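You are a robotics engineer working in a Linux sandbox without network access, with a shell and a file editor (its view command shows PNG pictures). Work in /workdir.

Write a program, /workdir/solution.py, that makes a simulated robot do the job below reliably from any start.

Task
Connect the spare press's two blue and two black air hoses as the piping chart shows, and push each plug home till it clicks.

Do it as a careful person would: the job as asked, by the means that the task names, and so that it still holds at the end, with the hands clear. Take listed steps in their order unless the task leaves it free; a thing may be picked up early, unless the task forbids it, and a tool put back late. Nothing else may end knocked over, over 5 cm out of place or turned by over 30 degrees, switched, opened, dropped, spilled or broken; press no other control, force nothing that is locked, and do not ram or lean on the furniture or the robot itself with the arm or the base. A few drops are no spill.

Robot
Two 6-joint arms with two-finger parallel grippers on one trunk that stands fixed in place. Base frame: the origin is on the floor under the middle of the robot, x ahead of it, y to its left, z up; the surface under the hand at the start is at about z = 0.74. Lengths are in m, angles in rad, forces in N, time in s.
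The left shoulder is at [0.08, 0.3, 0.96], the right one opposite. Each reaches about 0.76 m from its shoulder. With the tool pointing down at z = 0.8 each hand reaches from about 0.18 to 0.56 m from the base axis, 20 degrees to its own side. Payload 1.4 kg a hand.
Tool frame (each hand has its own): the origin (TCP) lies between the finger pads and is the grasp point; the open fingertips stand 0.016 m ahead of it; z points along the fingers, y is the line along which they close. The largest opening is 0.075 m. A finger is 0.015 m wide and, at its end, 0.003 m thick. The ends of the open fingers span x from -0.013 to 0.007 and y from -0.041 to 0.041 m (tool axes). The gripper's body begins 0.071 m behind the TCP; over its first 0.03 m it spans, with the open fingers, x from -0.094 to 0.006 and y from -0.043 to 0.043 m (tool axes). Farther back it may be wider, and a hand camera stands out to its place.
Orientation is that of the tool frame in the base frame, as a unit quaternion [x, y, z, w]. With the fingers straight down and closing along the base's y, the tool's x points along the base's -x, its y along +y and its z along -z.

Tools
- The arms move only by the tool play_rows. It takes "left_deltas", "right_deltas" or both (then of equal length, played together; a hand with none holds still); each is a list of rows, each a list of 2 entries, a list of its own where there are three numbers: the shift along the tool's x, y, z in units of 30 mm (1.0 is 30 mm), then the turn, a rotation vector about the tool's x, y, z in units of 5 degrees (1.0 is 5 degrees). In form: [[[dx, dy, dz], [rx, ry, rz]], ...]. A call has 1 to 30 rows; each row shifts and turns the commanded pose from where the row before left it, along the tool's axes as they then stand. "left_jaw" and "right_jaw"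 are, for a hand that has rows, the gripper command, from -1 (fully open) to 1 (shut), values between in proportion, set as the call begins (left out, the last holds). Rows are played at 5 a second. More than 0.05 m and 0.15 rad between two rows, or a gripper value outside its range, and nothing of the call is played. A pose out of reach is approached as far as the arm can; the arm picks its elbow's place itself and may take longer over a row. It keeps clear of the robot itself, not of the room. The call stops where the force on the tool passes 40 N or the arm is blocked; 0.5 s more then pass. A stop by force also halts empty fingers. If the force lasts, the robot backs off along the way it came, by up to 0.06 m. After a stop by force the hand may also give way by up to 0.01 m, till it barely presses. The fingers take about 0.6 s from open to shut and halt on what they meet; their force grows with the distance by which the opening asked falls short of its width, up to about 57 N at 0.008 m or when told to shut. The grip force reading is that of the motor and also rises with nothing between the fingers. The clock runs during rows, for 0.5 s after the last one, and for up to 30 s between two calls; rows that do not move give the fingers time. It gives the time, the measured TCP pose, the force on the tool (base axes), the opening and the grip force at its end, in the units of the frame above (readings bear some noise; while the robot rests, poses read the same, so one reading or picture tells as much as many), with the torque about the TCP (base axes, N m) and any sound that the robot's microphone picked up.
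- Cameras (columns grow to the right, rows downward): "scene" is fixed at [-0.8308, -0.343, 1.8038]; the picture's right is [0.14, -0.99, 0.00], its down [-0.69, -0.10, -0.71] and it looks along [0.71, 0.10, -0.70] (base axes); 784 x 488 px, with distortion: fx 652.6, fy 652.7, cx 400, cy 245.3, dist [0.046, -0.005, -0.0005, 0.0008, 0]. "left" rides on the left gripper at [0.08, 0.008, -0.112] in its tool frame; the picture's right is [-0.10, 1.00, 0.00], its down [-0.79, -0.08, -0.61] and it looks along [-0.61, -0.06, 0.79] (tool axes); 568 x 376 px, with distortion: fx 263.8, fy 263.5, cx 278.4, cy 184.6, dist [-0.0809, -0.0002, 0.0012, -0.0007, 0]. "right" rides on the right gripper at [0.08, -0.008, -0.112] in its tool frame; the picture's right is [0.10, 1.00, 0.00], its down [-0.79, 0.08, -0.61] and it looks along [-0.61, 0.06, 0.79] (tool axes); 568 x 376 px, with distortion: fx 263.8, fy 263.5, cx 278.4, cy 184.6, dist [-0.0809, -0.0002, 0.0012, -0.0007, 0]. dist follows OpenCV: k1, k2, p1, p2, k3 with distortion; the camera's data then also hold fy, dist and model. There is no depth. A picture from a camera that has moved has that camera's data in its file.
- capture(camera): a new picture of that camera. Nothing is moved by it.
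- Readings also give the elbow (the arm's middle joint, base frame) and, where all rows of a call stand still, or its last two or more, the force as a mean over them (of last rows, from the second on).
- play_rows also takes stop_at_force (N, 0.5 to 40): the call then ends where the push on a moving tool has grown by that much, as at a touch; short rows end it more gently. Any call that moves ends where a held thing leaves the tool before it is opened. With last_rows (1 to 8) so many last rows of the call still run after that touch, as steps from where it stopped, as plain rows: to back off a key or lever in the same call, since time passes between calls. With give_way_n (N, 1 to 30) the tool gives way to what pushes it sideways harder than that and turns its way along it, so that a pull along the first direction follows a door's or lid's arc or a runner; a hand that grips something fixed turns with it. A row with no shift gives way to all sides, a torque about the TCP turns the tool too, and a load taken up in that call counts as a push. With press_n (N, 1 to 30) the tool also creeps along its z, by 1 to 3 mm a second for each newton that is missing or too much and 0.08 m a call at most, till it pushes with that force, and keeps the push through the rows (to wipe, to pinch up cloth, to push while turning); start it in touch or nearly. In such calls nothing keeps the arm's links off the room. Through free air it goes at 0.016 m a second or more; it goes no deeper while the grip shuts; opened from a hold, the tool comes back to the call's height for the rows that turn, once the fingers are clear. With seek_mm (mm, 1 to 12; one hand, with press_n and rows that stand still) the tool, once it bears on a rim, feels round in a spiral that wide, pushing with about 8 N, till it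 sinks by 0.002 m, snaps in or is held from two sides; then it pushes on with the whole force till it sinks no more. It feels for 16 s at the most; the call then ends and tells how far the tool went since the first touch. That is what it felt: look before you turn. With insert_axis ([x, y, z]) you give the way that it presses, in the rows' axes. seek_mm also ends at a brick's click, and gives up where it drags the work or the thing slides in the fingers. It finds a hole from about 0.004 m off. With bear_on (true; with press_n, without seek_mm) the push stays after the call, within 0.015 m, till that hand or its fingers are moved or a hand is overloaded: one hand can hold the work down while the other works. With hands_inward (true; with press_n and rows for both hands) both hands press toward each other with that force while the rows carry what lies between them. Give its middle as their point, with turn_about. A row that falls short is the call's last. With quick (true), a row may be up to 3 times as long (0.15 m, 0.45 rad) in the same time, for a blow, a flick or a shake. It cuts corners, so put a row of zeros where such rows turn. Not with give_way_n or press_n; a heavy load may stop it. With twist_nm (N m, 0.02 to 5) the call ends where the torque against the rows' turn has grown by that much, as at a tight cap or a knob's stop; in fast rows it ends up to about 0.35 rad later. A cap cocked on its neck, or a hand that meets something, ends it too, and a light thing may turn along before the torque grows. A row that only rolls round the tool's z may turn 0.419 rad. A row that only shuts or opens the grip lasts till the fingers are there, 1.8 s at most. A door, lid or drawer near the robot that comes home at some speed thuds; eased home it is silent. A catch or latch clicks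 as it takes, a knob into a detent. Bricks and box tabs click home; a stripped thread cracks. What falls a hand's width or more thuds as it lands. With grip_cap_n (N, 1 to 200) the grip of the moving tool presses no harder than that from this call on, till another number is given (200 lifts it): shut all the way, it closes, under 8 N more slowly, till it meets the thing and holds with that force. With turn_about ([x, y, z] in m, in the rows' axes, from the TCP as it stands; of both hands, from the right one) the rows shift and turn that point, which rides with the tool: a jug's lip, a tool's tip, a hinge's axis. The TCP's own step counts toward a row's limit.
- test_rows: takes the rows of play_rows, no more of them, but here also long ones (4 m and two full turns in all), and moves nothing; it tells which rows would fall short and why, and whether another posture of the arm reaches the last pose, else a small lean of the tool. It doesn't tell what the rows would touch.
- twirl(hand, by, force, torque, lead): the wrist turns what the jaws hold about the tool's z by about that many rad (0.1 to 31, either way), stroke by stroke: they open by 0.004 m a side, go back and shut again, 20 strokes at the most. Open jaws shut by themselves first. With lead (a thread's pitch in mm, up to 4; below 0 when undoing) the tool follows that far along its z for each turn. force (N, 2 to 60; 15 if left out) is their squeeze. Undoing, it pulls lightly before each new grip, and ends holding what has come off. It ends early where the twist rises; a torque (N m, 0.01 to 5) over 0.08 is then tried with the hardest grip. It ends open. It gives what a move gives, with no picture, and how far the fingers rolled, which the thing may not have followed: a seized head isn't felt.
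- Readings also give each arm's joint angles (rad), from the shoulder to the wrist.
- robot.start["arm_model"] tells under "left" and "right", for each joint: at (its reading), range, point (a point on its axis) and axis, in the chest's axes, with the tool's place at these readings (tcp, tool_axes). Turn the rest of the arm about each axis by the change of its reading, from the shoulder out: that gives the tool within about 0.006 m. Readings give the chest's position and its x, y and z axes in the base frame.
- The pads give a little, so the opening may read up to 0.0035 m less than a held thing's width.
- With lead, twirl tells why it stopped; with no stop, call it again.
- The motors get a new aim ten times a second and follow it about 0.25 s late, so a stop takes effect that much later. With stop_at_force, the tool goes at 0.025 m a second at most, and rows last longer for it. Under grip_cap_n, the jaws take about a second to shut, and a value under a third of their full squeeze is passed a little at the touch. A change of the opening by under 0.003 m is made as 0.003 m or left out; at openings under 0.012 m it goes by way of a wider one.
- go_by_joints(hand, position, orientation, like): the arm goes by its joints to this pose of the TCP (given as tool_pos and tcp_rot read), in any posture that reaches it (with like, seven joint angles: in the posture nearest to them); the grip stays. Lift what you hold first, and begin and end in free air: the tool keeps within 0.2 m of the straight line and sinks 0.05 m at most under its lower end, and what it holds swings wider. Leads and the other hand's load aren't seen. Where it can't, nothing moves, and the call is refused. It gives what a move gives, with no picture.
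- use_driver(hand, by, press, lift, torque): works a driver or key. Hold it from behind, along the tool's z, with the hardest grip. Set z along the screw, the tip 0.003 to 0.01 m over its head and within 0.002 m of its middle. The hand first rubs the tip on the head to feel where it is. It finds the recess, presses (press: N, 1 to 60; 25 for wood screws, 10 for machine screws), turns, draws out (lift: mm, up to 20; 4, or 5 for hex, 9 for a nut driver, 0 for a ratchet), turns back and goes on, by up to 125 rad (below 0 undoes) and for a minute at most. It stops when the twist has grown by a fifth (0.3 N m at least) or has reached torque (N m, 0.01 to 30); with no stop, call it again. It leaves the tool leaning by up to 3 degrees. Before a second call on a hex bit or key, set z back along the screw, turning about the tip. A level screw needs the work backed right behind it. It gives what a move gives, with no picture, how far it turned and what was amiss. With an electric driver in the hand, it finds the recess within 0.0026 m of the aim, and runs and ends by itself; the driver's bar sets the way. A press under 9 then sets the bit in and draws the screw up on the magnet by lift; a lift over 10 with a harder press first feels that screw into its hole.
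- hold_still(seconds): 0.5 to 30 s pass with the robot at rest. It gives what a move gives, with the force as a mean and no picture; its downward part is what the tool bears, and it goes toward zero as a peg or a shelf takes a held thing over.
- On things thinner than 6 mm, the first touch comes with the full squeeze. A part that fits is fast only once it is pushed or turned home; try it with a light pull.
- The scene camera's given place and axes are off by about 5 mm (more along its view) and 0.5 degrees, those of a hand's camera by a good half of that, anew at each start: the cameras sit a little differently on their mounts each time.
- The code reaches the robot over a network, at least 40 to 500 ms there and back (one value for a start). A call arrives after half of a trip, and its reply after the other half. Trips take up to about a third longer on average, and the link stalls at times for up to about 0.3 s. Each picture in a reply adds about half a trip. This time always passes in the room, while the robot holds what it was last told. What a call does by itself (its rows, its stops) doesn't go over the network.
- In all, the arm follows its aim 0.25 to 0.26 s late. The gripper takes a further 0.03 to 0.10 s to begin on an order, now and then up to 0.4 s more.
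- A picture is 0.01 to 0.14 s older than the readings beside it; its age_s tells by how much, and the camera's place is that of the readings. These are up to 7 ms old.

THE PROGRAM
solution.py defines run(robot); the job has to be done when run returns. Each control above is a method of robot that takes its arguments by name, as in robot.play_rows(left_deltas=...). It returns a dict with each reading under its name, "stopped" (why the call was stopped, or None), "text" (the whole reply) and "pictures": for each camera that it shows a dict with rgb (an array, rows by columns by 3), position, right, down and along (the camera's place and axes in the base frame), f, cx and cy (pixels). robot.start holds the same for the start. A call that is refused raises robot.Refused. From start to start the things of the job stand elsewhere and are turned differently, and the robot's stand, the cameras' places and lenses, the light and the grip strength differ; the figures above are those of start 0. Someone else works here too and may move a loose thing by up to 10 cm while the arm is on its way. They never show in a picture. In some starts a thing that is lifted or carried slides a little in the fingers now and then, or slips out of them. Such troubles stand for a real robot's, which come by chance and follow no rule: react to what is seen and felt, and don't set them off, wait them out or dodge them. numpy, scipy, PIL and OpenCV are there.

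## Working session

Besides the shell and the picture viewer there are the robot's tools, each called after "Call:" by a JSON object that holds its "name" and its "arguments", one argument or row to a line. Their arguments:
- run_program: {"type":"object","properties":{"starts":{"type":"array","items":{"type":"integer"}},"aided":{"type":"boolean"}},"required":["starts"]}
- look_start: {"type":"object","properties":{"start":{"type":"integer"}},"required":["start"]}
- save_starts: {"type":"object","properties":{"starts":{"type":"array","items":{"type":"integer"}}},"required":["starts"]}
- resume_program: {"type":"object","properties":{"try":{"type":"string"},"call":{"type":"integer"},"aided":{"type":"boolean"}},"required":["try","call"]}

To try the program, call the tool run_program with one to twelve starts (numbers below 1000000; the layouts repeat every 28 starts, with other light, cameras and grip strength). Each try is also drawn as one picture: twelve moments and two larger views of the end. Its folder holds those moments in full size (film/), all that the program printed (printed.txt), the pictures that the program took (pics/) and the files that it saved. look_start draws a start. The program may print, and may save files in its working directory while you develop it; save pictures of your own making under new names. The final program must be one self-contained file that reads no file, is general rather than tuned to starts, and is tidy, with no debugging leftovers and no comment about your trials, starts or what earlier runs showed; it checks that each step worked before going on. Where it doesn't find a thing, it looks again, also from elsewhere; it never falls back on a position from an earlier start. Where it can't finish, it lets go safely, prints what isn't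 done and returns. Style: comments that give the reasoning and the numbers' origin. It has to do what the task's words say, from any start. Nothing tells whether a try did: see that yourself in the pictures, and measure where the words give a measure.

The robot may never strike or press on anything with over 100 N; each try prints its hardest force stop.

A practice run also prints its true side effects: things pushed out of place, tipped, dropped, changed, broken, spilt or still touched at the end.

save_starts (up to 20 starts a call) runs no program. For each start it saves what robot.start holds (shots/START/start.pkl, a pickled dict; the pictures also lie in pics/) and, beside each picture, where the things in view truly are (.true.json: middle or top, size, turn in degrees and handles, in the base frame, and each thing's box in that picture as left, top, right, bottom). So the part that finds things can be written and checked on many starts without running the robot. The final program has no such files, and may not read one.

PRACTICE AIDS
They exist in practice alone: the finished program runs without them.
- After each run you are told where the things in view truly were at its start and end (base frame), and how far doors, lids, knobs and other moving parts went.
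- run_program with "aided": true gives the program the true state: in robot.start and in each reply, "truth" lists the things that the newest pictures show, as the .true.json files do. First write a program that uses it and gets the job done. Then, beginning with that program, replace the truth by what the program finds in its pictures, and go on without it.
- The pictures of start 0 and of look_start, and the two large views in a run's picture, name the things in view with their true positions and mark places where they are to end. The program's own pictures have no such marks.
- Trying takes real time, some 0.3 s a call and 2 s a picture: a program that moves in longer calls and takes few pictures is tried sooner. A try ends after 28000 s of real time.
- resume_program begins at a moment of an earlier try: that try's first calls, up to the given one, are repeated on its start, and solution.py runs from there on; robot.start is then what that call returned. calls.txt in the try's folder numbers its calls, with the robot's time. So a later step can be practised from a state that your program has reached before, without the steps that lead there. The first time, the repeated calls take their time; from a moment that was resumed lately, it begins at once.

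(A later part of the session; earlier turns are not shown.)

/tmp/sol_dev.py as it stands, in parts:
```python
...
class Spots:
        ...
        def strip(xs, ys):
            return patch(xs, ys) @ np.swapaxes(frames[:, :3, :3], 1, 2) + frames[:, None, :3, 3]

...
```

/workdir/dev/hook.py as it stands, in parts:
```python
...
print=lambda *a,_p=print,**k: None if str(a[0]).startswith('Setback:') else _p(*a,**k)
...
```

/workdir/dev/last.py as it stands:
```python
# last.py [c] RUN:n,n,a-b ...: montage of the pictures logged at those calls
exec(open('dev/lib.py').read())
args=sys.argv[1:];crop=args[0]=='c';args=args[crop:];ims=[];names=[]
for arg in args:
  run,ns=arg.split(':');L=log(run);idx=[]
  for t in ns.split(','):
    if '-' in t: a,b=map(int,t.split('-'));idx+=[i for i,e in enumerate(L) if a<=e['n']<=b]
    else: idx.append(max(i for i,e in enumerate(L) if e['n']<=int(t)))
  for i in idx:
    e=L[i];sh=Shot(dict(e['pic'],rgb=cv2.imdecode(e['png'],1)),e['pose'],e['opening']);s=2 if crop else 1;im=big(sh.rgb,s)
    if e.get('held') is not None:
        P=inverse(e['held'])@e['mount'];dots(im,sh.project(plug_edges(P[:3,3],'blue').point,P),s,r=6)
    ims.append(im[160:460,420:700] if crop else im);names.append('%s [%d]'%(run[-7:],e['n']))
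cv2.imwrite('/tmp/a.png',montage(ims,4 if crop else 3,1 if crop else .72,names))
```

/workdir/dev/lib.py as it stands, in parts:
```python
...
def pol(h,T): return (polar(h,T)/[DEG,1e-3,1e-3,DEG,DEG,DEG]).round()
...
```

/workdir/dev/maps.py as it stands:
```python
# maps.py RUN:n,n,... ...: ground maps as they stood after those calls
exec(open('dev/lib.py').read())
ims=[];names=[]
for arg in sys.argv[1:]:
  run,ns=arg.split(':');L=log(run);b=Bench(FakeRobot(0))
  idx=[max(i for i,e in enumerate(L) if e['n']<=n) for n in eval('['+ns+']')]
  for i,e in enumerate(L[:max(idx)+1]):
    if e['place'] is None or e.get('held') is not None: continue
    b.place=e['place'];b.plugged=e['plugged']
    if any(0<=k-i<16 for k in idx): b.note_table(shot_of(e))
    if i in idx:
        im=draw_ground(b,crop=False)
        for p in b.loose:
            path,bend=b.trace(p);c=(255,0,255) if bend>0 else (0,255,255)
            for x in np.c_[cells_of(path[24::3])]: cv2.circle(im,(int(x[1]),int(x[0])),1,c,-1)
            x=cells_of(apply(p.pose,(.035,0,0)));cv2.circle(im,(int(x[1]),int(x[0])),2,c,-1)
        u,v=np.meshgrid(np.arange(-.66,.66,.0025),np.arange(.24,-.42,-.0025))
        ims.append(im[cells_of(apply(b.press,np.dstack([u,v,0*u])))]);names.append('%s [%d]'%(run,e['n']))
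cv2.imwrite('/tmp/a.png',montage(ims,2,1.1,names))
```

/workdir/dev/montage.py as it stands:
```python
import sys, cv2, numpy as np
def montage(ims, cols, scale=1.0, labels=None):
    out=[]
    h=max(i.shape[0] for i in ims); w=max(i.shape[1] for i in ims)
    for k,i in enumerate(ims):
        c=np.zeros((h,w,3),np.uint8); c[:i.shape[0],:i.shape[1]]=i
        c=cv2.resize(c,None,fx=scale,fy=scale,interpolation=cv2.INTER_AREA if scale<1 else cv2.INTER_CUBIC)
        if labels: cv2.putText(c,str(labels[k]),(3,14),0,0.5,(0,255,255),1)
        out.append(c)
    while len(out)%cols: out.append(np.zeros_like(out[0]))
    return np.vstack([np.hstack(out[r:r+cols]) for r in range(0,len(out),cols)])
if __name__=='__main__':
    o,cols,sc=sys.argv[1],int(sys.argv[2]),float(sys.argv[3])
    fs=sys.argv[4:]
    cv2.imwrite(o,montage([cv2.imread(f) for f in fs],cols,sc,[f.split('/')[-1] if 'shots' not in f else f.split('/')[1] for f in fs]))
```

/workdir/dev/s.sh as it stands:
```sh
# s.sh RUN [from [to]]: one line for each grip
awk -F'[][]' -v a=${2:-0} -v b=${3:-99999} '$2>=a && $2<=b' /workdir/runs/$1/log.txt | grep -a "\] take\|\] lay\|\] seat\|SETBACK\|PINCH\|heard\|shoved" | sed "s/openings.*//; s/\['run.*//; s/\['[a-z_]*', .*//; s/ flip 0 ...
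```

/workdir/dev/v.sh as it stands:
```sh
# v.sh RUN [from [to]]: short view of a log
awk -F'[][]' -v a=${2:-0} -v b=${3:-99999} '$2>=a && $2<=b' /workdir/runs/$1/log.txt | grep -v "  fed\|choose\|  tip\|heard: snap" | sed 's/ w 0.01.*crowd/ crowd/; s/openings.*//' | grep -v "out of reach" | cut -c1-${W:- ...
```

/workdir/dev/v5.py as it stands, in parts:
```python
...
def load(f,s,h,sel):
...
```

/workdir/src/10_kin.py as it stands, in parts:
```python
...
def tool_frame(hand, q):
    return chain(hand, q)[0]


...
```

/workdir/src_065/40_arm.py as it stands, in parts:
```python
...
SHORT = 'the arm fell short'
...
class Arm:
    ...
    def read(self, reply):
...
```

```bash
cd /workdir && W=210 sh dev/v.sh 073_start188 1215 1475; python3 dev/maps.py 073_start188:985,1019,1217,1272,1352,1471
```

```text
[1218] scan u(-340,-74,-30)0.0 u(-357,-130,-2)0.3
[1218] take blue (-340,-74,-30) right flip 0 pitch 12 roll 0 crowd 0.05
[1235] seat LEFT A
[1236]  held [-11.   -0.1  12.8] tilt -5.3 true (-5, 0.788) crowd 0.00
[1264]   pushes 4:4.2/-0^0.0 11:9.8/1^0.1 15:7.0/0^-0.6 16:10.6/1^-0.7
[1273] scan u(-206,-132,37)0.6
[1273] take blue (-206,-132,37) right flip 0 pitch 6 roll 0 crowd 0.64
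[1290]   touch True [-0.6 -1.7 10.2]
[1303]   touch True [-1.8 -2.3 11.7]
[1316]   touch True [-1.8 -1.8  8.3]
[1329]   touch True [-2.5 -0.5  8.6]
[1331]    > ['heard: thud']
[1331] SETBACK the fingers hold no plug, or more than one ['work', 'step', 'end_hose', 'bring', 'take'] 
[1353] scan u(-208,-100,40)0.1
[1353] take blue (-208,-100,40) right flip 0 pitch 12 roll 0 crowd 0.07
[1378]    > ['heard: pop']
[1383] seat 1
[1384]  held [-8.8  0.2 12.5] tilt -1.3 true (0, 0.785) crowd 2.18
[1388]   duck (-95,-73,0) z 768 blu[  80 -153  775]^786 blu[-114 -150  775]^792 bla[  98 -171  779]^785 bla[ -58 -160  766]^785
[1417]   pushes 4:3.1/-2^0.0 11:7.4/-1^0.0 15:6.2/-1^-0.3 16:6.2/-0^-0.0 17:10.0/1^0.2
[1431] SETBACK a plug was heard to pop out ['_run_module_as_main', '_run_code', '<module>', 'run', 'work'] 
[1448] scan 
[1471] scan 
[1471] SETBACK no plug can be taken ['<module>', 'run', 'work', 'step', 'end_hose', 'bring'] 
```

View /tmp/a.png

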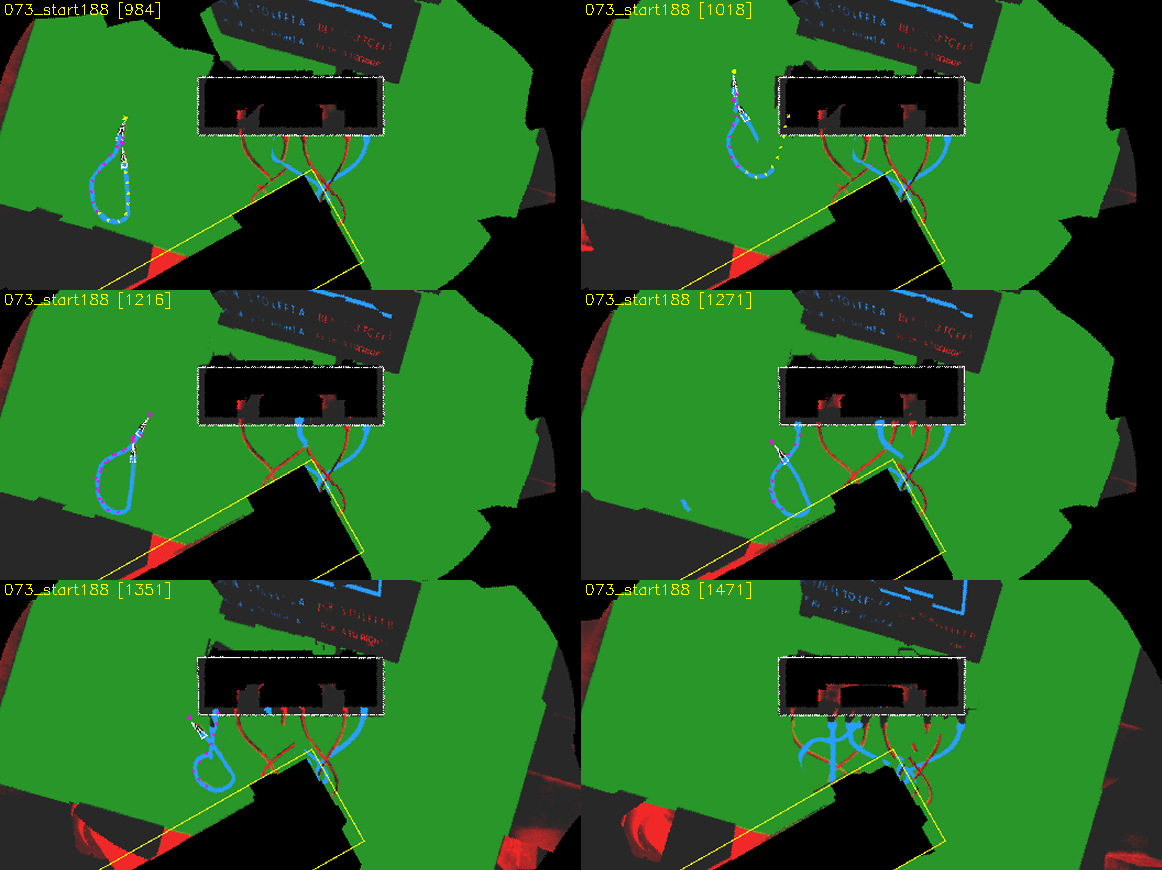

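```bash
cd /workdir && grep -l "heard: pop" runs/0[4-7]*/log.txt; W=260 sh dev/v.sh 073_start172 440 560; W=260 sh dev/v.sh 073_start176 460 520; python3 dev/last.py 073_start188:1362,1368,1376,1384
```

```text
runs/048_start14/log.txt
runs/048_start18/log.txt
runs/058_start57/log.txt
runs/063_start104/log.txt
runs/073_start188/log.txt
[444] scan u(-218,-287,105)0.2 u(-234,-249,90)0.0 a(-434,-99,5)0.4 a(-465,-90,0)0.5
[444] take black (-475,-266,33) left flip 0 pitch 12 roll 0 crowd 0.15
[444]   PINCH 0.17
[455]   touch True [0.3 0.2 3.8]
[456]   w 0.0049
[456] lay (171,-171,-45) (True,)
[464] SETBACK the arm fell short ['begin_hose', 'bring', 'lay', 'follow'] 
[466] lay (-440,-159,29) (False,)
[467]    > ['the left forearm leant on something, up to 5 N']
[500] scan u(-219,-288,106)0.0 u(-232,-247,88)0.0 a(-398,25,-7)0.0 a(-288,-25,-41)0.2
[500] take black (-389,-172,-59) left flip 0 pitch 12 roll 0 crowd 0.01
[500]   PINCH 0.17
[516]   w 0.0046
[516] lay (228,-188,-45) (True,)
[522]    > ['stopped in row 20 (left hand): the force on the tool passed its limit at 40 N (the readings are from after the stop); the commanded pose is now the me']
[522] SETBACK stopped in row 20 (left hand): the force on the tool passed its limit at 40 N (the readings are from after the stop); the commanded pose is now the measured one ['begin_hose', 'bring', 'lay', 'follow'] 
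[547] scan u(-234,-248,88)0.0 u(-219,-288,112)0.3 a(303,-58,-29)0.0
[461] scan u(-52,-270,-89)0.6 u(-55,-288,-87)0.7 u(348,-255,-89)0.0 a(-499,-238,154)0.5 a(-545,-212,146)0.4
[462] take blue (348,-255,-89) right flip 0 pitch 12 roll 0 crowd 0.00
[481] seat 2
[482]  held [-7.9 -0.1 12. ] tilt 1.8 true (4, 0.787) crowd 0.00
[483]   duck (351,-248,-90) z 787 blu[ 201 -223  769]^786 blu[-163 -288  745]^747 bla[-485 -119  744]^747 bla[ -64 -162  773]^786
[519]   pushes 4:5.1/0^-0.0 11:11.4/-0^-0.0 15:6.9/-1^-0.4 16:6.9/-1^-0.0 17:10.2/-0^0.4
```

View /tmp/a.png

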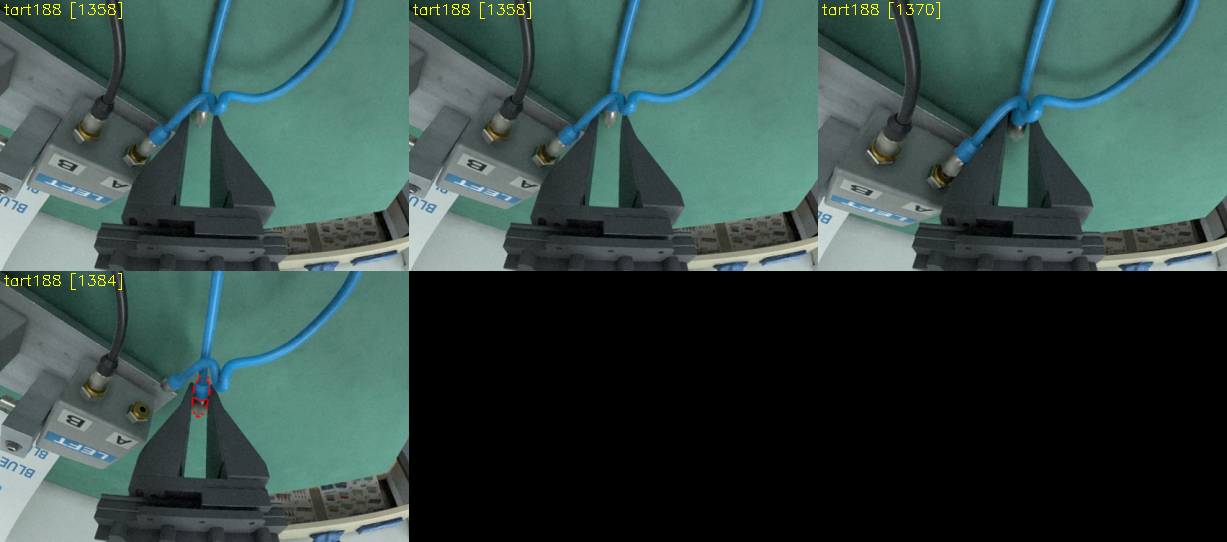

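```bash
cd /workdir && python3 dev/maps.py 073_start188:33,95,191,461,724,940; grep -n "pushes" runs/073_start188/log.txt | head -1 | cut -c1-400;  W=200 sh dev/v.sh 073_start176 519 560
```

```text
6:[85]   pushes 4:30.5/16^0.0 4:62.2/21^0.0 4:92.0/19^0.0 4:117.0/19^0.0 4:131.7/11^0.0 4:137.9/6^0.0 5:142.2/7^0.0 6:146.3/5^0.0 7:152.8/5^0.0 8:158.8/4^0.0 9:169.9/9^0.0 8:178.1/7^0.0 9:187.5/8^0.0 9:195.9/7^0.0 9:203.6/4^0.0 10:210.0/2^0.0 10:216.9/2^0.0 11:290.9/55^0.0
[519]   pushes 4:5.1/0^-0.0 11:11.4/-0^-0.0 15:6.9/-1^-0.4 16:6.9/-1^-0.0 17:10.2/-0^0.4
[547] scan u(-55,-291,-85)0.9 u(-49,-273,-91)0.9 a(-545,-213,150)0.1 a(-498,-241,160)0.0
[547] take black (-442,-72,-173) left flip 1 pitch 12 roll 0 crowd 0.02
[547]   PINCH 0.17
```

View /tmp/a.png

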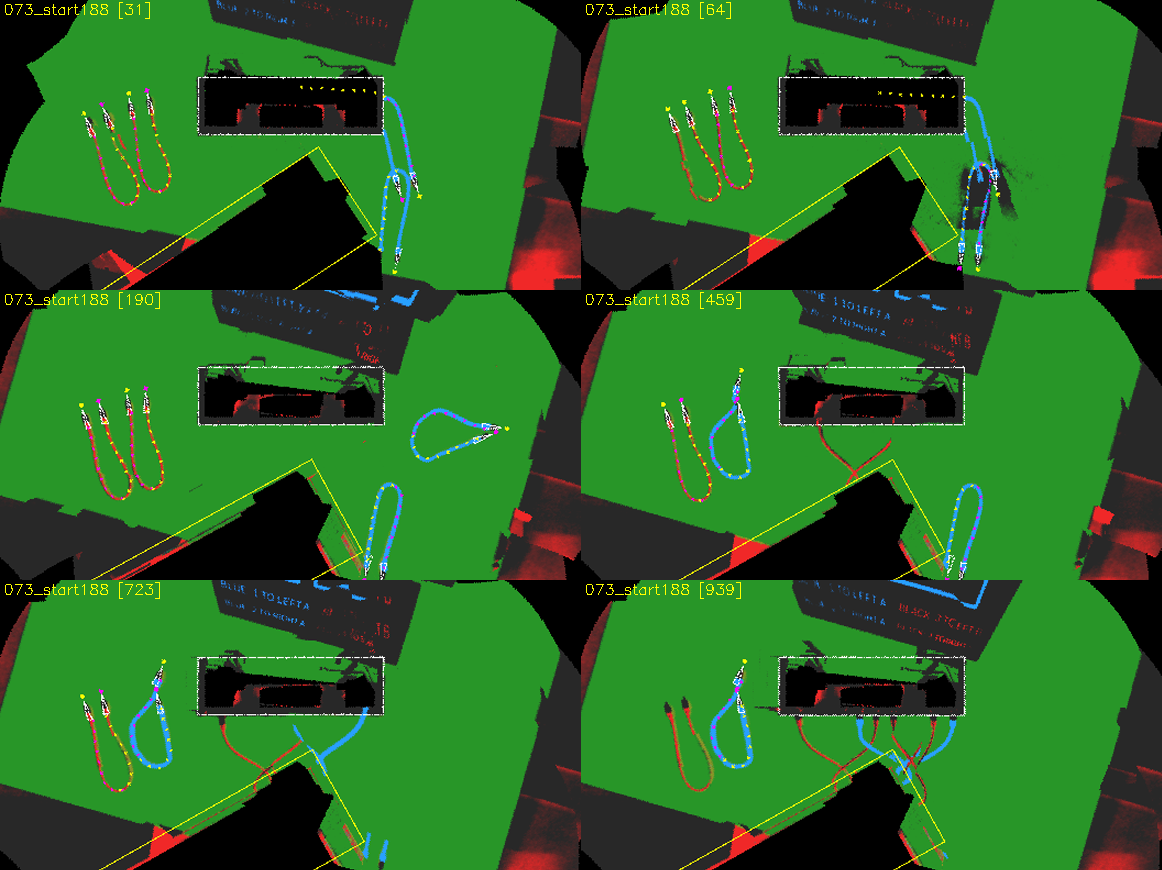

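```bash
cd /workdir && cat > dev/touchstat.py <<'E'
import glob,re
rows=[]
for f in sorted(glob.glob('runs/0[5-9]*/log.txt')):
    if int(f[5:8])<55: continue
    cur=None
    for l in open(f):
        m=re.match(r'\[(\d+)\]\s*(.*)',l)
        if not m: continue
        n,t=int(m[1]),m[2]
        if t.startswith('take '):
            cur=dict(f=f[5:-8],n=n,t=t,z=[],out='',pinch=False,done=False);rows.append(cur)
        elif cur is None: continue
        elif t.startswith('PINCH'): cur['pinch']=True
        elif t.startswith('touch') and not cur['done']: cur['z'].append(float(t.split('[')[1].strip(' ]').split()[-1]))
        elif t.startswith(('seat ','lay ')): cur['done']=True;cur['out']+=t[:9]+';'
        elif t.startswith('SETBACK'): cur['out']+='!'+t[8:34]+';'
        elif 'heard' in t: cur['out']+=t.split('heard: ')[1][:5]+';'
        elif t.startswith('scan'): cur=None
T=[r for r in rows if not r['pinch']];print(len(T))
for r in sorted(T,key=lambda r:-(r['z'] or [0])[-1]):
    if r['z'] and max(r['z'])>5: print(r['f'],r['n'],r['z'],r['t'][5:26],r['t'][-5:],r['out'])
E
python3 dev/touchstat.py | cut -c1-200; grep -h "leant\|touch\b.*robot\|force on the tool passed" runs/0[5-7]*/log.txt | cut -c1-140 | sed 's/^\[[0-9]*\]//' | sort | uniq -c; grep -c "leant" runs/0[5-7]*/log.txt | grep -v ":0"
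```

```text
545
059_start57 898 [15.4, 15.6, 15.1, 15.5] blue (-427,-3,3) left  0.37 seat LEFT;!the plug sits badly in the;lay (-360;
063_start104 1190 [14.6] blue (-221,-125,32) r  2.14 seat 1;!the plug sits badly in the;lay (-320;
059_start57 990 [11.9, 11.9, 11.5, 11.7] blue (-352,-53,10) le  0.35 seat LEFT;!the plug sits badly in the;lay (-360;
059_start57 1078 [10.5] blue (-371,-52,8) lef  0.18 seat LEFT;!the plug sits badly in the;lay (-360;
073_start188 1273 [10.2, 11.7, 8.3, 8.6] blue (-206,-132,37) r  0.64 thud';!the fingers hold no plug, ;
059_start74 31 [7.4] blue (266,-124,-144)   0.87 lay (280,;
063_start130 89 [6.3] blue (285,-107,-128)   0.98 lay (280,;!stopped in row 1 (right ha;
058_start69 333 [6.0] black (-351,-28,-2) l  0.15 seat LEFT;snap';
059_start11 774 [5.7, 5.7, 5.8] blue (-321,-48,5) lef  0.88 seat LEFT;!the plug sits badly in the;lay (-320;
058_start74 36 [5.7] blue (265,-124,-144)   0.97 lay (280,;
057_start23 192 [5.6] black (331,-126,-48)   1.07 seat 4;snap';
058_start61 255 [5.3] blue (-347,-167,58) r  0.93 seat 1;!the plug does not go into ;lay (-400;
059_start57 1208 [5.1] blue (-319,-125,43) l  0.01 seat 1;snap';
058_start63 206 [5.2, 5.0] black (352,-121,-59)   0.96 seat 4;!the plug does not go into ;lay (0,-1;
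058_start65 300 [8.7, 4.3] black (-324,-148,-16)  0.05 seat LEFT;snap';
057_start27 415 [7.0, 4.2] blue (385,-46,4) righ  0.45 seat RIGH;snap';
058_start57 1137 [9.2, 4.2] blue (-347,-44,-4) le  0.10 seat LEFT;snap';
059_start57 1140 [9.1, 3.9] blue (-369,-46,4) lef  0.02 seat LEFT;snap';
059_start11 853 [7.0, 3.8] blue (-326,-131,9) le  0.04 seat LEFT;snap';
064_start123 606 [9.8, -3.5] black (442,-91,-65) l  1.09 seat RIGH;snap';
      1     > ['heard: thud', 'stopped in row 1 (right hand): the force on the tool passed its limit at 40 N (the readings are from after the s
      1     > ['left hand out of reach, approached as far as the arm can: row 2 (row 2: the arm would meet the other arm; short by 0.008 m and 
      1     > ['stopped in row 10 (left hand): the force on the tool passed its limit at 40 N (the readings are from after the stop); the comma
      1     > ['stopped in row 20 (left hand): the force on the tool passed its limit at 40 N (the readings are from after the stop); the comma
      1     > ['stopped in row 22 (right hand): the force on the tool passed its limit at 40 N (the readings are from after the stop); the comm
      1     > ['stopped in row 8 (right hand): the force on the tool passed its limit at 40 N (the readings are from after the stop); the comman
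      1     > ['stopped in row 9 (right hand): the force on the tool passed its limit at 40 N (the readings are from after the stop); the comman
      1     > ['the left forearm leant on something, up to 5 N']
      1  SETBACK stopped in row 20 (left hand): the force on the tool passed its limit at 40 N (the readings are from after the stop); the comm
      1  SETBACK stopped in row 22 (right hand): the force on the tool passed its limit at 40 N (the readings are from after the stop); the com
runs/073_start172/log.txt:2
```

```bash
cd /workdir && cat > /tmp/m.py <<'E'
exec(open('/workdir/dev/lib.py').read())
M=pickle.load(open('runs/073_start172/moves.pkl','rb'))
for m in M:
    if 457<=m['n']<=470 or 517<=m['n']<=524:
        h=m['hand'];print(m['n'],h,m['by'],m['r'] and m['r'][:30],'from',pol(h,tool_frame(h,m['q0'])),'to',pol(h,tool_frame(h,m['q1'])),'aim',pol(h,tool_frame(h,m['aims'][-1])),len(m['aims']))
        if m['r']:
            print('  q1',m['q1'],tool_frame(h,m['q1'])[:3,3]);
            for a in m['aims']: print('    ',a,pol(h,tool_frame(h,a)),tool_frame(h,a)[:3,3])
print([ (m['n'],tool_frame('right',m['q1'])[:3,3]) for m in M if m['hand']=='right' and m['n']<530][-1:])
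E
python3 /tmp/m.py | cut -c1-200
```

```text
457 left follow None from [ 48. 351. 761. -23.  15.  -0.] to [  48.  354. 1034.  -22.   17.    0.] aim [  48.  349. 1030.  -22.   15.   -1.] 4
459 left follow None from [  48.  354. 1034.  -22.   17.    0.] to [ -65.  436. 1024.   12.   17.   -2.] aim [ -65.  438. 1036.   13.   19.   -2.] 34
460 left follow None from [ -65.  436. 1024.   12.   17.   -2.] to [ -65.  440. 1031.   12.   19.   -2.] aim [ -65.  441. 1048.   13.   21.   -4.] 1
461 left follow None from [ -65.  440. 1031.   12.   19.   -2.] to [ -65.  443. 1004.   12.   14.   -3.] aim [-65. 445. 999.  12.  13.  -3.] 2
462 left follow the arm fell short from [ -65.  443. 1004.   12.   14.   -3.] to [-62. 516. 892.   9.  16.  -2.] aim [-59. 472. 779.   7.  16.  -2.] 4
  q1 [-1.0716  0.9835  0.7122  1.1626  0.0023  0.1519] [ 0.3014 -0.1558  0.8924]
     [-1.1301  0.895   0.693   1.2911  0.0184  0.2151] [-65. 493. 938.  13.  15.  -2.] [ 0.2645 -0.1485  0.9376]
     [-1.0517  1.0687  0.686   1.1201 -0.0228  0.1209] [-61. 525. 858.   7.  15.  -3.] [ 0.3123 -0.1599  0.8581]
     [-1.0144  0.906   1.2251  0.7302 -0.0304  0.0844] [-59. 492. 801.   5.  16.  -3.] [ 0.3121 -0.122   0.8006]
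     [-1.024   0.864   1.3945  0.6045 -0.0078  0.1112] [-59. 472. 779.   7.  16.  -2.] [ 0.3002 -0.1066  0.7793]
464 left follow the arm fell short from [-62. 516. 892.   9.  16.  -2.] to [-62. 519. 881.   9.  18.  -3.] aim [-59. 472. 779.   7.  16.  -2.] 1
  q1 [-1.0716  0.9368  0.8487  1.039   0.0023  0.1519] [ 0.3027 -0.1582  0.8809]
     [-1.024   0.864   1.3945  0.6045 -0.0078  0.1112] [-59. 472. 779.   7.  16.  -2.] [ 0.3002 -0.1066  0.7793]
466 left relax None from [-62. 519. 881.   9.  18.  -3.] to [-62. 519. 881.   9.  18.  -3.] aim [-62. 519. 883.   9.  18.  -3.] 1
468 left follow None from [-62. 519. 881.   9.  18.  -3.] to [ 27. 469. 857.  -5.  14.  -2.] aim [ 26. 471. 869.  -5.  16.  -2.] 27
469 left follow None from [ 27. 469. 857.  -5.  14.  -2.] to [ 31. 391. 768.  -9.  14.  -2.] aim [ 31. 398. 777. -10.  17.  -2.] 2
470 left follow None from [ 31. 391. 768.  -9.  14.  -2.] to [ 31. 396. 760. -10.  15.  -1.] aim [ 32. 390. 751. -10.  14.  -1.] 1
517 left follow None from [ 28. 369. 759. -94.  14.   3.] to [  33.  465. 1006.  -92.   51.   21.] aim [  33.  465. 1007.  -91.   54.   21.] 4
519 left follow None from [  33.  465. 1006.  -92.   51.   21.] to [ -55.  436. 1028.    1.   17.   -2.] aim [ -55.  440. 1029.    2.   18.   -2.] 25
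520 left follow None from [ -55.  436. 1028.    1.   17.   -2.] to [ -55.  440. 1035.    2.   19.   -2.] aim [ -55.  447. 1034.    3.   20.   -2.] 1
521 left follow None from [ -55.  440. 1035.    2.   19.   -2.] to [ -55.  452. 1003.    2.   15.   -3.] aim [-56. 454. 999.   2.  15.  -4.] 2
522 left follow stopped in row 20 (left hand): from [ -55.  452. 1003.    2.   15.   -3.] to [-64. 495. 762.  12.  11.  -2.] aim [-65. 509. 777.  13.  16.  -2.] 4
  q1 [-1.1072  1.0623  1.0815  0.7958  0.0091  0.194 ] [ 0.2751 -0.1458  0.762 ]
     [-0.9459  0.8562  0.7965  1.2485 -0.019   0.0423] [-55. 483. 929.   3.  14.  -2.] [ 0.3385 -0.0947  0.929 ]
     [-1.0472  1.0538  0.7111  1.1002  0.0007  0.1384] [-61. 525. 859.   8.  16.  -2.] [ 0.3174 -0.1578  0.859 ]
     [-1.1126  1.1311  0.8763  0.8954  0.0141  0.2026] [-64. 521. 779.  12.  14.  -2.] [ 0.2847 -0.1704  0.7794]
     [-1.1206  1.0194  1.1055  0.7419  0.0157  0.2104] [-65. 509. 777.  13.  16.  -2.] [ 0.2754 -0.1608  0.7773]
524 left relax None from [-64. 495. 762.  12.  11.  -2.] to [-64. 495. 762.  12.  11.  -2.] aim [-64. 497. 762.  12.  12.  -2.] 1
[(498, array([ 0.2749, -0.3553,  0.9913]))]
```

```bash
cd /workdir && awk -F'[][]' '$2>=456 && $2<=470' runs/073_start172/log.txt | cut -c1-330;  awk -F'[][]' '$2>=519 && $2<=546' runs/073_start176/log.txt | cut -c1-250; grep -n "leant" runs/073_start172/log.txt runs/073_start172/printed.txt| cut -c1-250; sed -n '462,470p' runs/073_start172/calls.txt; cat > /tmp/m.py <<'E'
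exec(open('/workdir/dev/lib.py').read())
M=pickle.load(open('runs/073_start176/moves.pkl','rb'))
for m in M:
    if 515<=m['n']<=530:
        h=m['hand'];print(m['n'],h,m['by'],m['r'] and m['r'][:30],'to',pol(h,tool_frame(h,m['q1'])),m['q1'])
import glob
for f in sorted(glob.glob('runs/0[5-7]*/moves.pkl')):
    if int(f[5:8])<57: continue
    for m in pickle.load(open(f,'rb')):
        if m['r'] and m['r']!=SHORT or (m['r'] and m['by']=='follow' and np.linalg.norm((tool_frame(m['hand'],m['q1'])-tool_frame(m['hand'],m['aims'][-1]))[:3,3])>0.04):
            h=m['hand'];print(f[5:-10],m['n'],h,m['by'],m['r'][:12],m['r'][28:60],pol(h,tool_frame(h,m['q1'])),pol(h,tool_frame(h,m['aims'][-1])),m['q1'][2].round(2))
E
python3 /tmp/m.py | cut -c1-200
```

```text
[456]   w 0.0049
[456] lay (171,-171,-45) (True,)
[462]    > ['left hand out of reach, approached as far as the arm can: row 12 (row 12: the arm would meet the other arm; short by 0.011 m and 0.0 rad)']
[464]    > ['left hand out of reach, approached as far as the arm can: row 2 (row 2: the arm would meet the other arm; short by 0.008 m and 0.0 rad)', 'the left forearm leant on something, up to 4 N']
[464] SETBACK the arm fell short ['begin_hose', 'bring', 'lay', 'follow'] openings [0.0049, 0.0201]
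[466] lay (-440,-159,29) (False,)
[467]    > ['the left forearm leant on something, up to 5 N']
[519]    > ['heard: snap']
[519]   pushes 4:5.1/0^-0.0 11:11.4/-0^-0.0 15:6.9/-1^-0.4 16:6.9/-1^-0.0 17:10.2/-0^0.4
[521] SETBACK a pose is out of reach ['seat', 'release', 'follow', 'joints'] openings [0.0199, 0.0232]
[524] SETBACK a pose is out of reach ['bring', 'give_up', 'release', 'follow', 'joints'] openings [0.0199, 0.0342]
runs/073_start172/log.txt:105:[464]    > ['left hand out of reach, approached as far as the arm can: row 2 (row 2: the arm would meet the other arm; short by 0.008 m and 0.0 rad)', 'the left forearm leant on something, up to 4 N']
runs/073_start172/log.txt:108:[467]    > ['the left forearm leant on something, up to 5 N']
462 757.3 s play_rows
463 758.2 s go_by_joints
464 759.3 s play_rows
465 760.2 s go_by_joints
466 761.0 s play_rows
467 768.1 s play_rows
468 769.8 s play_rows
469 772.3 s play_rows
470 773.5 s play_rows
515 right push None to [ 41. 521. 798. -43.  10.  -1.] [ 0.6986  1.2693  0.5257  1.2238 -0.122  -0.7259]
517 right push None to [ 41. 522. 798. -43.  10.  -1.] [ 0.6973  1.2807  0.503   1.2372 -0.1204 -0.7259]
519 right push None to [ 41. 524. 797. -43.  11.  -1.] [ 0.6964  1.2792  0.5063  1.2253 -0.1311 -0.726 ]
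520 right relax None to [ 41. 522. 797. -43.  10.  -1.] [ 0.7014  1.2763  0.5129  1.2286 -0.1254 -0.726 ]
522 right relax None to [ 41. 523. 797. -43.  10.  -1.] [ 0.7047  1.2775  0.5104  1.2284 -0.1243 -0.7261]
523 right relax None to [ 41. 526. 801. -43.  11.   0.] [ 0.7059  1.2791  0.4925  1.2297 -0.1239 -0.726 ]
525 right follow None to [ 41. 506. 857. -43.  11.   0.] [ 0.7042  1.0744  0.6735  1.2497 -0.1225 -0.726 ]
526 right follow None to [-14. 236. 993.   1.   1.   1.] [-0.2621  0.0191  1.7518  1.3597  0.0247  0.03  ]
527 left follow None to [ -0. 228. 958.  -1.  -0.  -1.] [ 0.0085  0.0048  1.9092  1.2305 -0.0232 -0.0279]
529 right follow None to [ -0. 305. 953.  61.   1.   1.] [0.1057 0.2271 1.6756 1.2476 0.0186 0.9531]
059_start11 499 left push stopped in r ): the arm was blocked; the comm [ 49. 207. 805.  -9.  -5.   0.] [ 47. 289. 807.  -7.  16.   1.] 2.31
059_start11 501 left push stopped in r ): the arm was blocked; the comm [ 48. 208. 810.  -9.  -3.   1.] [ 47. 287. 805.  -7.  16.   1.] 2.33
061_start93 305 left push stopped in r ): the arm was blocked; the comm [ 40. 205. 797.  -2.   6.   2.] [ 39. 284. 818.  -0.  26.   2.] 2.5
061_start93 307 left push stopped in r ): the arm was blocked (hand on  [ 39. 230. 820.  -1.  10.   2.] [ 39. 283. 819.  -0.  26.   2.] 2.43
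063_start104 311 right push stopped in r d): the arm was blocked; the com [-35. 209. 794.  -4.  10.  -0.] [-35. 286. 809.  -5.  21.   0.] 2.56
063_start105 526 left push stopped in r ): the force on the tool passed  [ 51. 211. 803. -19.  -8.  -3.] [ 47. 294. 802. -16.  15.  -0.] 2.25
063_start111 880 right push stopped in r d): the arm was blocked; the com [-36. 241. 795.  -9.  10.   1.] [-37. 323. 814.  -8.  21.   2.] 2.43
063_start111 883 right push stopped in r d): the arm was blocked; the com [-37. 254. 811.  -8.   3.  -0.] [-38. 321. 813.  -8.  21.   2.] 2.24
063_start111 1035 right push stopped in r d): the arm was blocked; the com [-36. 245. 803.  -9.   7.   1.] [-38. 324. 822.  -7.  26.   2.] 2.35
063_start130 66 right follow stopped in r ): the held thing left the tool; [-100.  231.  807.  -89.   19.    0.] [-101.  236.  812.  -89.   20.    2.] 2.46
063_start130 112 right follow stopped in r ): the held thing left the tool; [-100.  258.  807.  -76.   19.    9.] [-86. 332. 787. -51.  20.  10.] 2.54
063_start97 931 left push stopped in r ): the arm was blocked; the comm [ 54. 201. 796.  -7.  10.   1.] [ 52. 282. 813.  -5.  22.   1.] 2.58
063_start97 933 left push stopped in r ): the arm was blocked; the comm [ 54. 211. 802.  -7.   5.   0.] [ 52. 280. 813.  -5.  22.   0.] 2.45
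063_start97 1663 left push stopped in r ): the arm was blocked; the comm [ 54. 208. 797.  -5.  11.  -0.] [ 52. 288. 812.  -4.  21.  -0.] 2.57
063_start97 1665 left push stopped in r ): the arm was blocked; the comm [ 53. 209. 798.  -4.   4.  -1.] [ 52. 287. 811.  -4.  21.  -0.] 2.45
064_start139 88 right push stopped in r ): the force on the tool passed  [-66. 286. 801. -70.   2.   4.] [-64. 353. 820. -73.   4.  19.] 2.26
064_start158 74 right relax stopped in r ): the held thing left the tool; [-99. 224. 805. -93.  20.  -0.] [-99. 227. 803. -93.  19.   0.] 2.47
064_start158 348 right push stopped in r d): the arm was blocked; the com [-42. 229. 797.   8.   8.  -1.] [-41. 308. 820.   8.  27.  -2.] 2.44
064_start158 350 right push stopped in r d): the arm was blocked; the com [-42. 231. 813.   8.  10.  -1.] [-41. 306. 821.   8.  27.  -2.] 2.44
065_start160 72 right push stopped in r d): the arm was blocked; the com [-27. 218. 793.  -9.  20.  -0.] [-28. 290. 826. -10.  37.   2.] 2.69
065_start160 105 right push stopped in r d): the arm was blocked; the com [-27. 215. 796. -10.  20.  -0.] [-28. 288. 830. -10.  37.   2.] 2.7
065_start160 118 right push stopped in r d): the arm was blocked; the com [-27. 218. 794. -10.  20.  -0.] [-28. 289. 828. -10.  37.   2.] 2.69
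073_start172 462 left follow the arm fell  [-62. 516. 892.   9.  16.  -2.] [-59. 472. 779.   7.  16.  -2.] 0.71
073_start172 464 left follow the arm fell  [-62. 519. 881.   9.  18.  -3.] [-59. 472. 779.   7.  16.  -2.] 0.85
073_start172 522 left follow stopped in r ): the force on the tool passed  [-64. 495. 762.  12.  11.  -2.] [-65. 509. 777.  13.  16.  -2.] 1.08
073_start188 323 right push stopped in r d): the arm was blocked; the com [-38. 214. 793.   4.  14.   0.] [-38. 292. 821.   5.  31.  -1.] 2.6
073_start188 325 right push stopped in r d): the arm was blocked; the com [-38. 213. 803.   4.  14.  -0.] [-38. 290. 821.   5.  31.  -1.] 2.59
```

```bash
cd /workdir && cat > dev/matestat.py <<'E'
import glob,re,numpy as np
U={'LEFT A':-180,'LEFT B':-140,'1':-51,'2':-17,'3':17,'4':51,'RIGHT B':140,'RIGHT A':180}
rows=[]
for f in sorted(glob.glob('runs/0[5-9]*/log.txt')):
    if int(f[5:8])<55: continue
    cur=None;pl=[];port=None
    for l in open(f):
        m=re.match(r'\[(\d+)\]\s*(.*)',l)
        if not m: continue
        n,t=int(m[1]),m[2]
        if t.startswith('take '):
            u,v,h=map(int,re.search(r'\((-?\d+),(-?\d+),(-?\d+)\)',t).groups())
            d=min([np.hypot(u-U[p],v+110) for p in pl],default=999)
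            cur=dict(f=f[5:-8],n=n,t=t,d=d,out='',pinch=False);rows.append(cur)
        elif cur is None: continue
        elif t.startswith('PINCH'): cur['out']+='PINCH;'
        elif t.startswith(('seat ','lay ')):
            cur['out']+=t[:12]+';'
            if t.startswith('seat '): port=t[5:].strip()
        elif t.startswith('SETBACK'): cur['out']+='!'+t[8:34]+';'
        elif 'heard' in t:
            cur['out']+=t.split('heard: ')[1][:4]+';'
            if 'snap' in t: pl.append(port)
        elif t.startswith('scan'): cur=None
for r in sorted(rows,key=lambda r:r['d']):
    if r['d']<80: print('%d'%r['d'],r['f'],r['n'],r['t'][5:26],r['t'][-5:],r['out'])
E
python3 dev/matestat.py | cut -c1-160; sh dev/s.sh 073_start174 | uniq -f1 | cut -c1-120;  sh dev/s.sh 073_start176 | uniq -f1 | cut -c1-120
```

```text
15 063_start104 1070 blue (-188,-123,45) r  0.70 !there is no room for the h;
24 058_start57 1589 black (157,-128,-41)   0.64 PINCH;pop';lay (294,-25;!a plug was heard to pop ou;
24 058_start57 1683 black (162,-127,-71)   0.62 PINCH;lay (359,-18;pop';pop';!a plug was heard to pop ou;
29 073_start188 1353 blue (-208,-100,40) r  0.07 pop';seat 1;snap;!a plug was heard to pop ou;
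34 073_start188 1273 blue (-206,-132,37) r  0.64 thud;!the fingers hold no plug, ;
37 063_start104 1487 blue (-192,-146,92) r  0.49 seat LEFT A;snap;
38 073_start176 680 black (177,-148,136)   0.00 PINCH;lay (251,-18;
40 073_start170 269 blue (34,-147,-167) l  0.50 PINCH;!the fingers hold no hose, ;
41 073_start188 1557 blue (-86,-133,1) rig  0.56 PINCH;!the hose is not where it w;
43 063_start104 1190 blue (-221,-125,32) r  2.14 seat 1;!the plug sits badly in the;lay (-320,-1;
44 061_start102 778 blue (-196,-152,-40)   0.42 seat 1;snap;
46 058_start74 759 black (226,-106,-20)   0.05 seat 4;!the arm fell short ['bring;lay (279,-79;
48 073_start188 1511 blue (-86,-144,2) rig  0.68 PINCH;!the hose is not where it w;
49 073_start174 615 black (228,-120,-44)   0.00 PINCH;lay (291,-17;
53 061_start80 370 blue (-29,-138,23) le  0.19 PINCH;!the fingers hold no hose, ;
54 061_start88 594 black (154,-158,-35)   0.03 PINCH;lay (334,-13;
54 073_start170 310 blue (71,-102,55) lef  0.16 PINCH;!the hose is not where it w;
56 073_start174 1198 blue (-236,-102,46) l  0.01 seat 1;snap;
58 064_start123 563 black (236,-126,-31)   0.06 PINCH;lay (291,-17;
58 063_start132 869 blue (-197,-122,31) r  0.16 PINCH;lay (-283,-1;
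61 061_start88 715 black (169,-171,-29)   0.00 PINCH;lay (319,-12;
61 063_start104 1099 blue (-151,-171,40) r  0.00 PINCH;lay (-301,-1;
63 061_start85 923 black (241,-126,32) l  0.00 seat RIGHT B;snap;
63 073_start170 337 blue (42,-168,90) lef  0.26 PINCH;lay (-504,-2;
65 061_start80 412 blue (-48,-113,73) le  0.59 PINCH;lay (-187,-1;
68 063_start97 1344 blue (-240,-144,38) l  0.31 PINCH;lay (-334,-2;
70 063_start104 1271 blue (-229,-160,49) r  1.44 !the fingers hold no plug, ;
70 057_start27 726 black (-246,-134,8) r  0.37 seat LEFT B;snap;
70 063_start104 1329 blue (-159,-178,52) r  0.12 PINCH;lay (-301,-1;
71 058_start74 998 black (243,-144,-12)   0.00 PINCH;lay (334,-17;
72 063_start130 705 blue (248,-85,-36) ri  0.34 seat 2;snap;
72 073_start172 669 black (251,-126,-33)   0.27 seat 4;snap;
72 058_start61 915 black (-252,-121,39)   0.50 seat 3;snap;
73 058_start58 471 blue (5,-183,-99) lef  0.16 PINCH;lay (-479,-2;
74 063_start104 1145 blue (-153,-183,23) r  0.11 PINCH;lay (-316,-2;
74 064_start156 698 blue (-205,-146,-44)   0.29 seat LEFT A;snap;
76 073_start170 804 black (255,-125,-45)   0.00 seat 4;snap;
79 058_start59 886 black (-257,-131,45)   0.62 seat 3;snap;

[43] take black (-324,-208,-17) left p12 c0.11 | PINCH 0.17 | lay (-440,-290,0) 
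[83] take black (-249,-57,-4) left p12 c0.00 | seat LEFT B | snap
[143] take black (-260,-129,40) left p12 c0.01 | seat 3 | snap
[210] take blue (386,38,-167) right flip 1 p12 c0.30 | PINCH 0.17 | lay (487,40,59) 
[247] take blue (361,-64,163) right flip 1 p12 c0.00 | PINCH 0.164 | lay (232,-184,-45) 
[285] take blue (332,-61,-53) right p12 c0.18 | seat RIGHT A | snap
[339] take blue (309,-113,-36) right p12 c0.09 | seat 2 | snap
[434] take black (-427,-289,6) left p12 c0.20 | PINCH 0.17 | lay (-277,-153,14) 
[471] take black (-302,-188,78) left flip 1 p-10 c0.23 | PINCH 0.17 | lay (14,-234,104) 
[518] take black (-156,-192,72) right p24 c0.00 | lay (360,-40,0) 
[577] take black (372,-120,-8) right p12 c0.06 | lay (360,0,-30) 
[615] take black (228,-120,-44) right p12 c0.00 | PINCH 0.17 | lay (291,-171,-45) 
[653] take black (445,-87,-60) right p12 c0.00 | seat RIGHT B | snap
[724] take black (348,-179,-70) right p12 c0.00 | seat 4 | snap
[800] take blue (495,24,90) right flip 1 p12 c0.62 | PINCH 0.17 | lay (189,-160,-90) 
[845] take blue (349,-223,-113) right flip 1 p0 c0.19 | lay (320,-80,-60) 
[887] take blue (328,-179,-85) right flip 1 p12 c0.19 | lay (0,-240,-90) 
[937] take blue (-179,-233,-58) left p12 c0.32 | PINCH 0.164 | lay (-400,-203,0) 
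[981] take blue (-400,-223,17) left p12 c0.34 | PINCH 0.17 | lay (-520,-210,0) 
[1021] take blue (-526,-216,16) left p12 c0.15 | PINCH 0.17 | lay (-400,-170,0) 
[1061] take blue (-405,-170,1) left p12 c0.32 | PINCH 0.17 | lay (-520,-210,0) 
[1098] take blue (-528,-215,11) left p12 c0.29 | PINCH 0.17 | lay (-400,-210,0) 
[1136] take blue (-334,-54,-21) left p12 c1.00 | seat LEFT A | snap
[1198] take blue (-236,-102,46) left p12 c0.01 | seat 1 | snap

[45] take black (-265,-319,109) left flip 1 p12 c0.11 | PINCH 0.17 | lay (-439,-70,-180) 
[89] take black (-289,-68,4) left p12 c0.16 | seat LEFT B | snap
[167] take black (-282,-122,38) left p12 c0.00 | seat 3 | snap
[230] take blue (348,-163,139) right flip 1 p12 c0.14 | lay (-39,-280,-90) 
[277] take blue (406,-109,134) right flip 1 p12 c0.41 | PINCH 0.17 | lay (228,-228,-45) 
[320] take blue (234,-238,-57) right p12 c0.10 | PINCH 0.17 | lay (522,-193,14) 
[359] take blue (495,-239,74) right p0 c0.27 | PINCH 0.17 | lay (171,-211,-45) 
[401] take blue (334,-148,-70) right p12 c0.00 | seat RIGHT A | snap
[462] take blue (348,-255,-89) right p12 c0.00 | seat 2 | snap | !! a pose is out of reach  | !! a pose is out of reach 
[547] take black (-442,-72,-173) left flip 1 p12 c0.02 | PINCH 0.17 | lay (-46,-242,75) 
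[593] take black (-206,-160,58) left p12 c0.40 | lay (-400,-40,0) 
[636] take black (-448,-211,-8) left p12 c0.02 | PINCH 0.17 | lay (171,-211,-45) 
[680] take black (177,-148,136) right p0 c0.00 | PINCH 0.148 | lay (251,-188,-29) 
[722] take black (373,-91,150) right flip 1 p12 c0.00 | PINCH 0.17 | lay (519,-29,-180) 
[761] take black (516,-19,-148) right flip 1 p12 c0.07 | PINCH 0.17 | lay (131,-211,-45) 
[807] take black (269,-136,-76) right p12 c0.00 | seat RIGHT B | snap
[868] take black (292,-153,-51) right p12 c0.09 | seat 4 | snap
[936] take blue (-211,-262,-79) left p12 c0.14 | PINCH 0.164 | lay (-400,-204,0) 
[980] take blue (-398,-221,22) left p12 c0.18 | PINCH 0.17 | lay (-520,-250,0) 
[1016] take blue (-386,-136,-38) left p12 c0.01 | seat LEFT A | snap
[1081] take blue (-330,-152,51) left p12 c0.00 | seat 1 | snap
```

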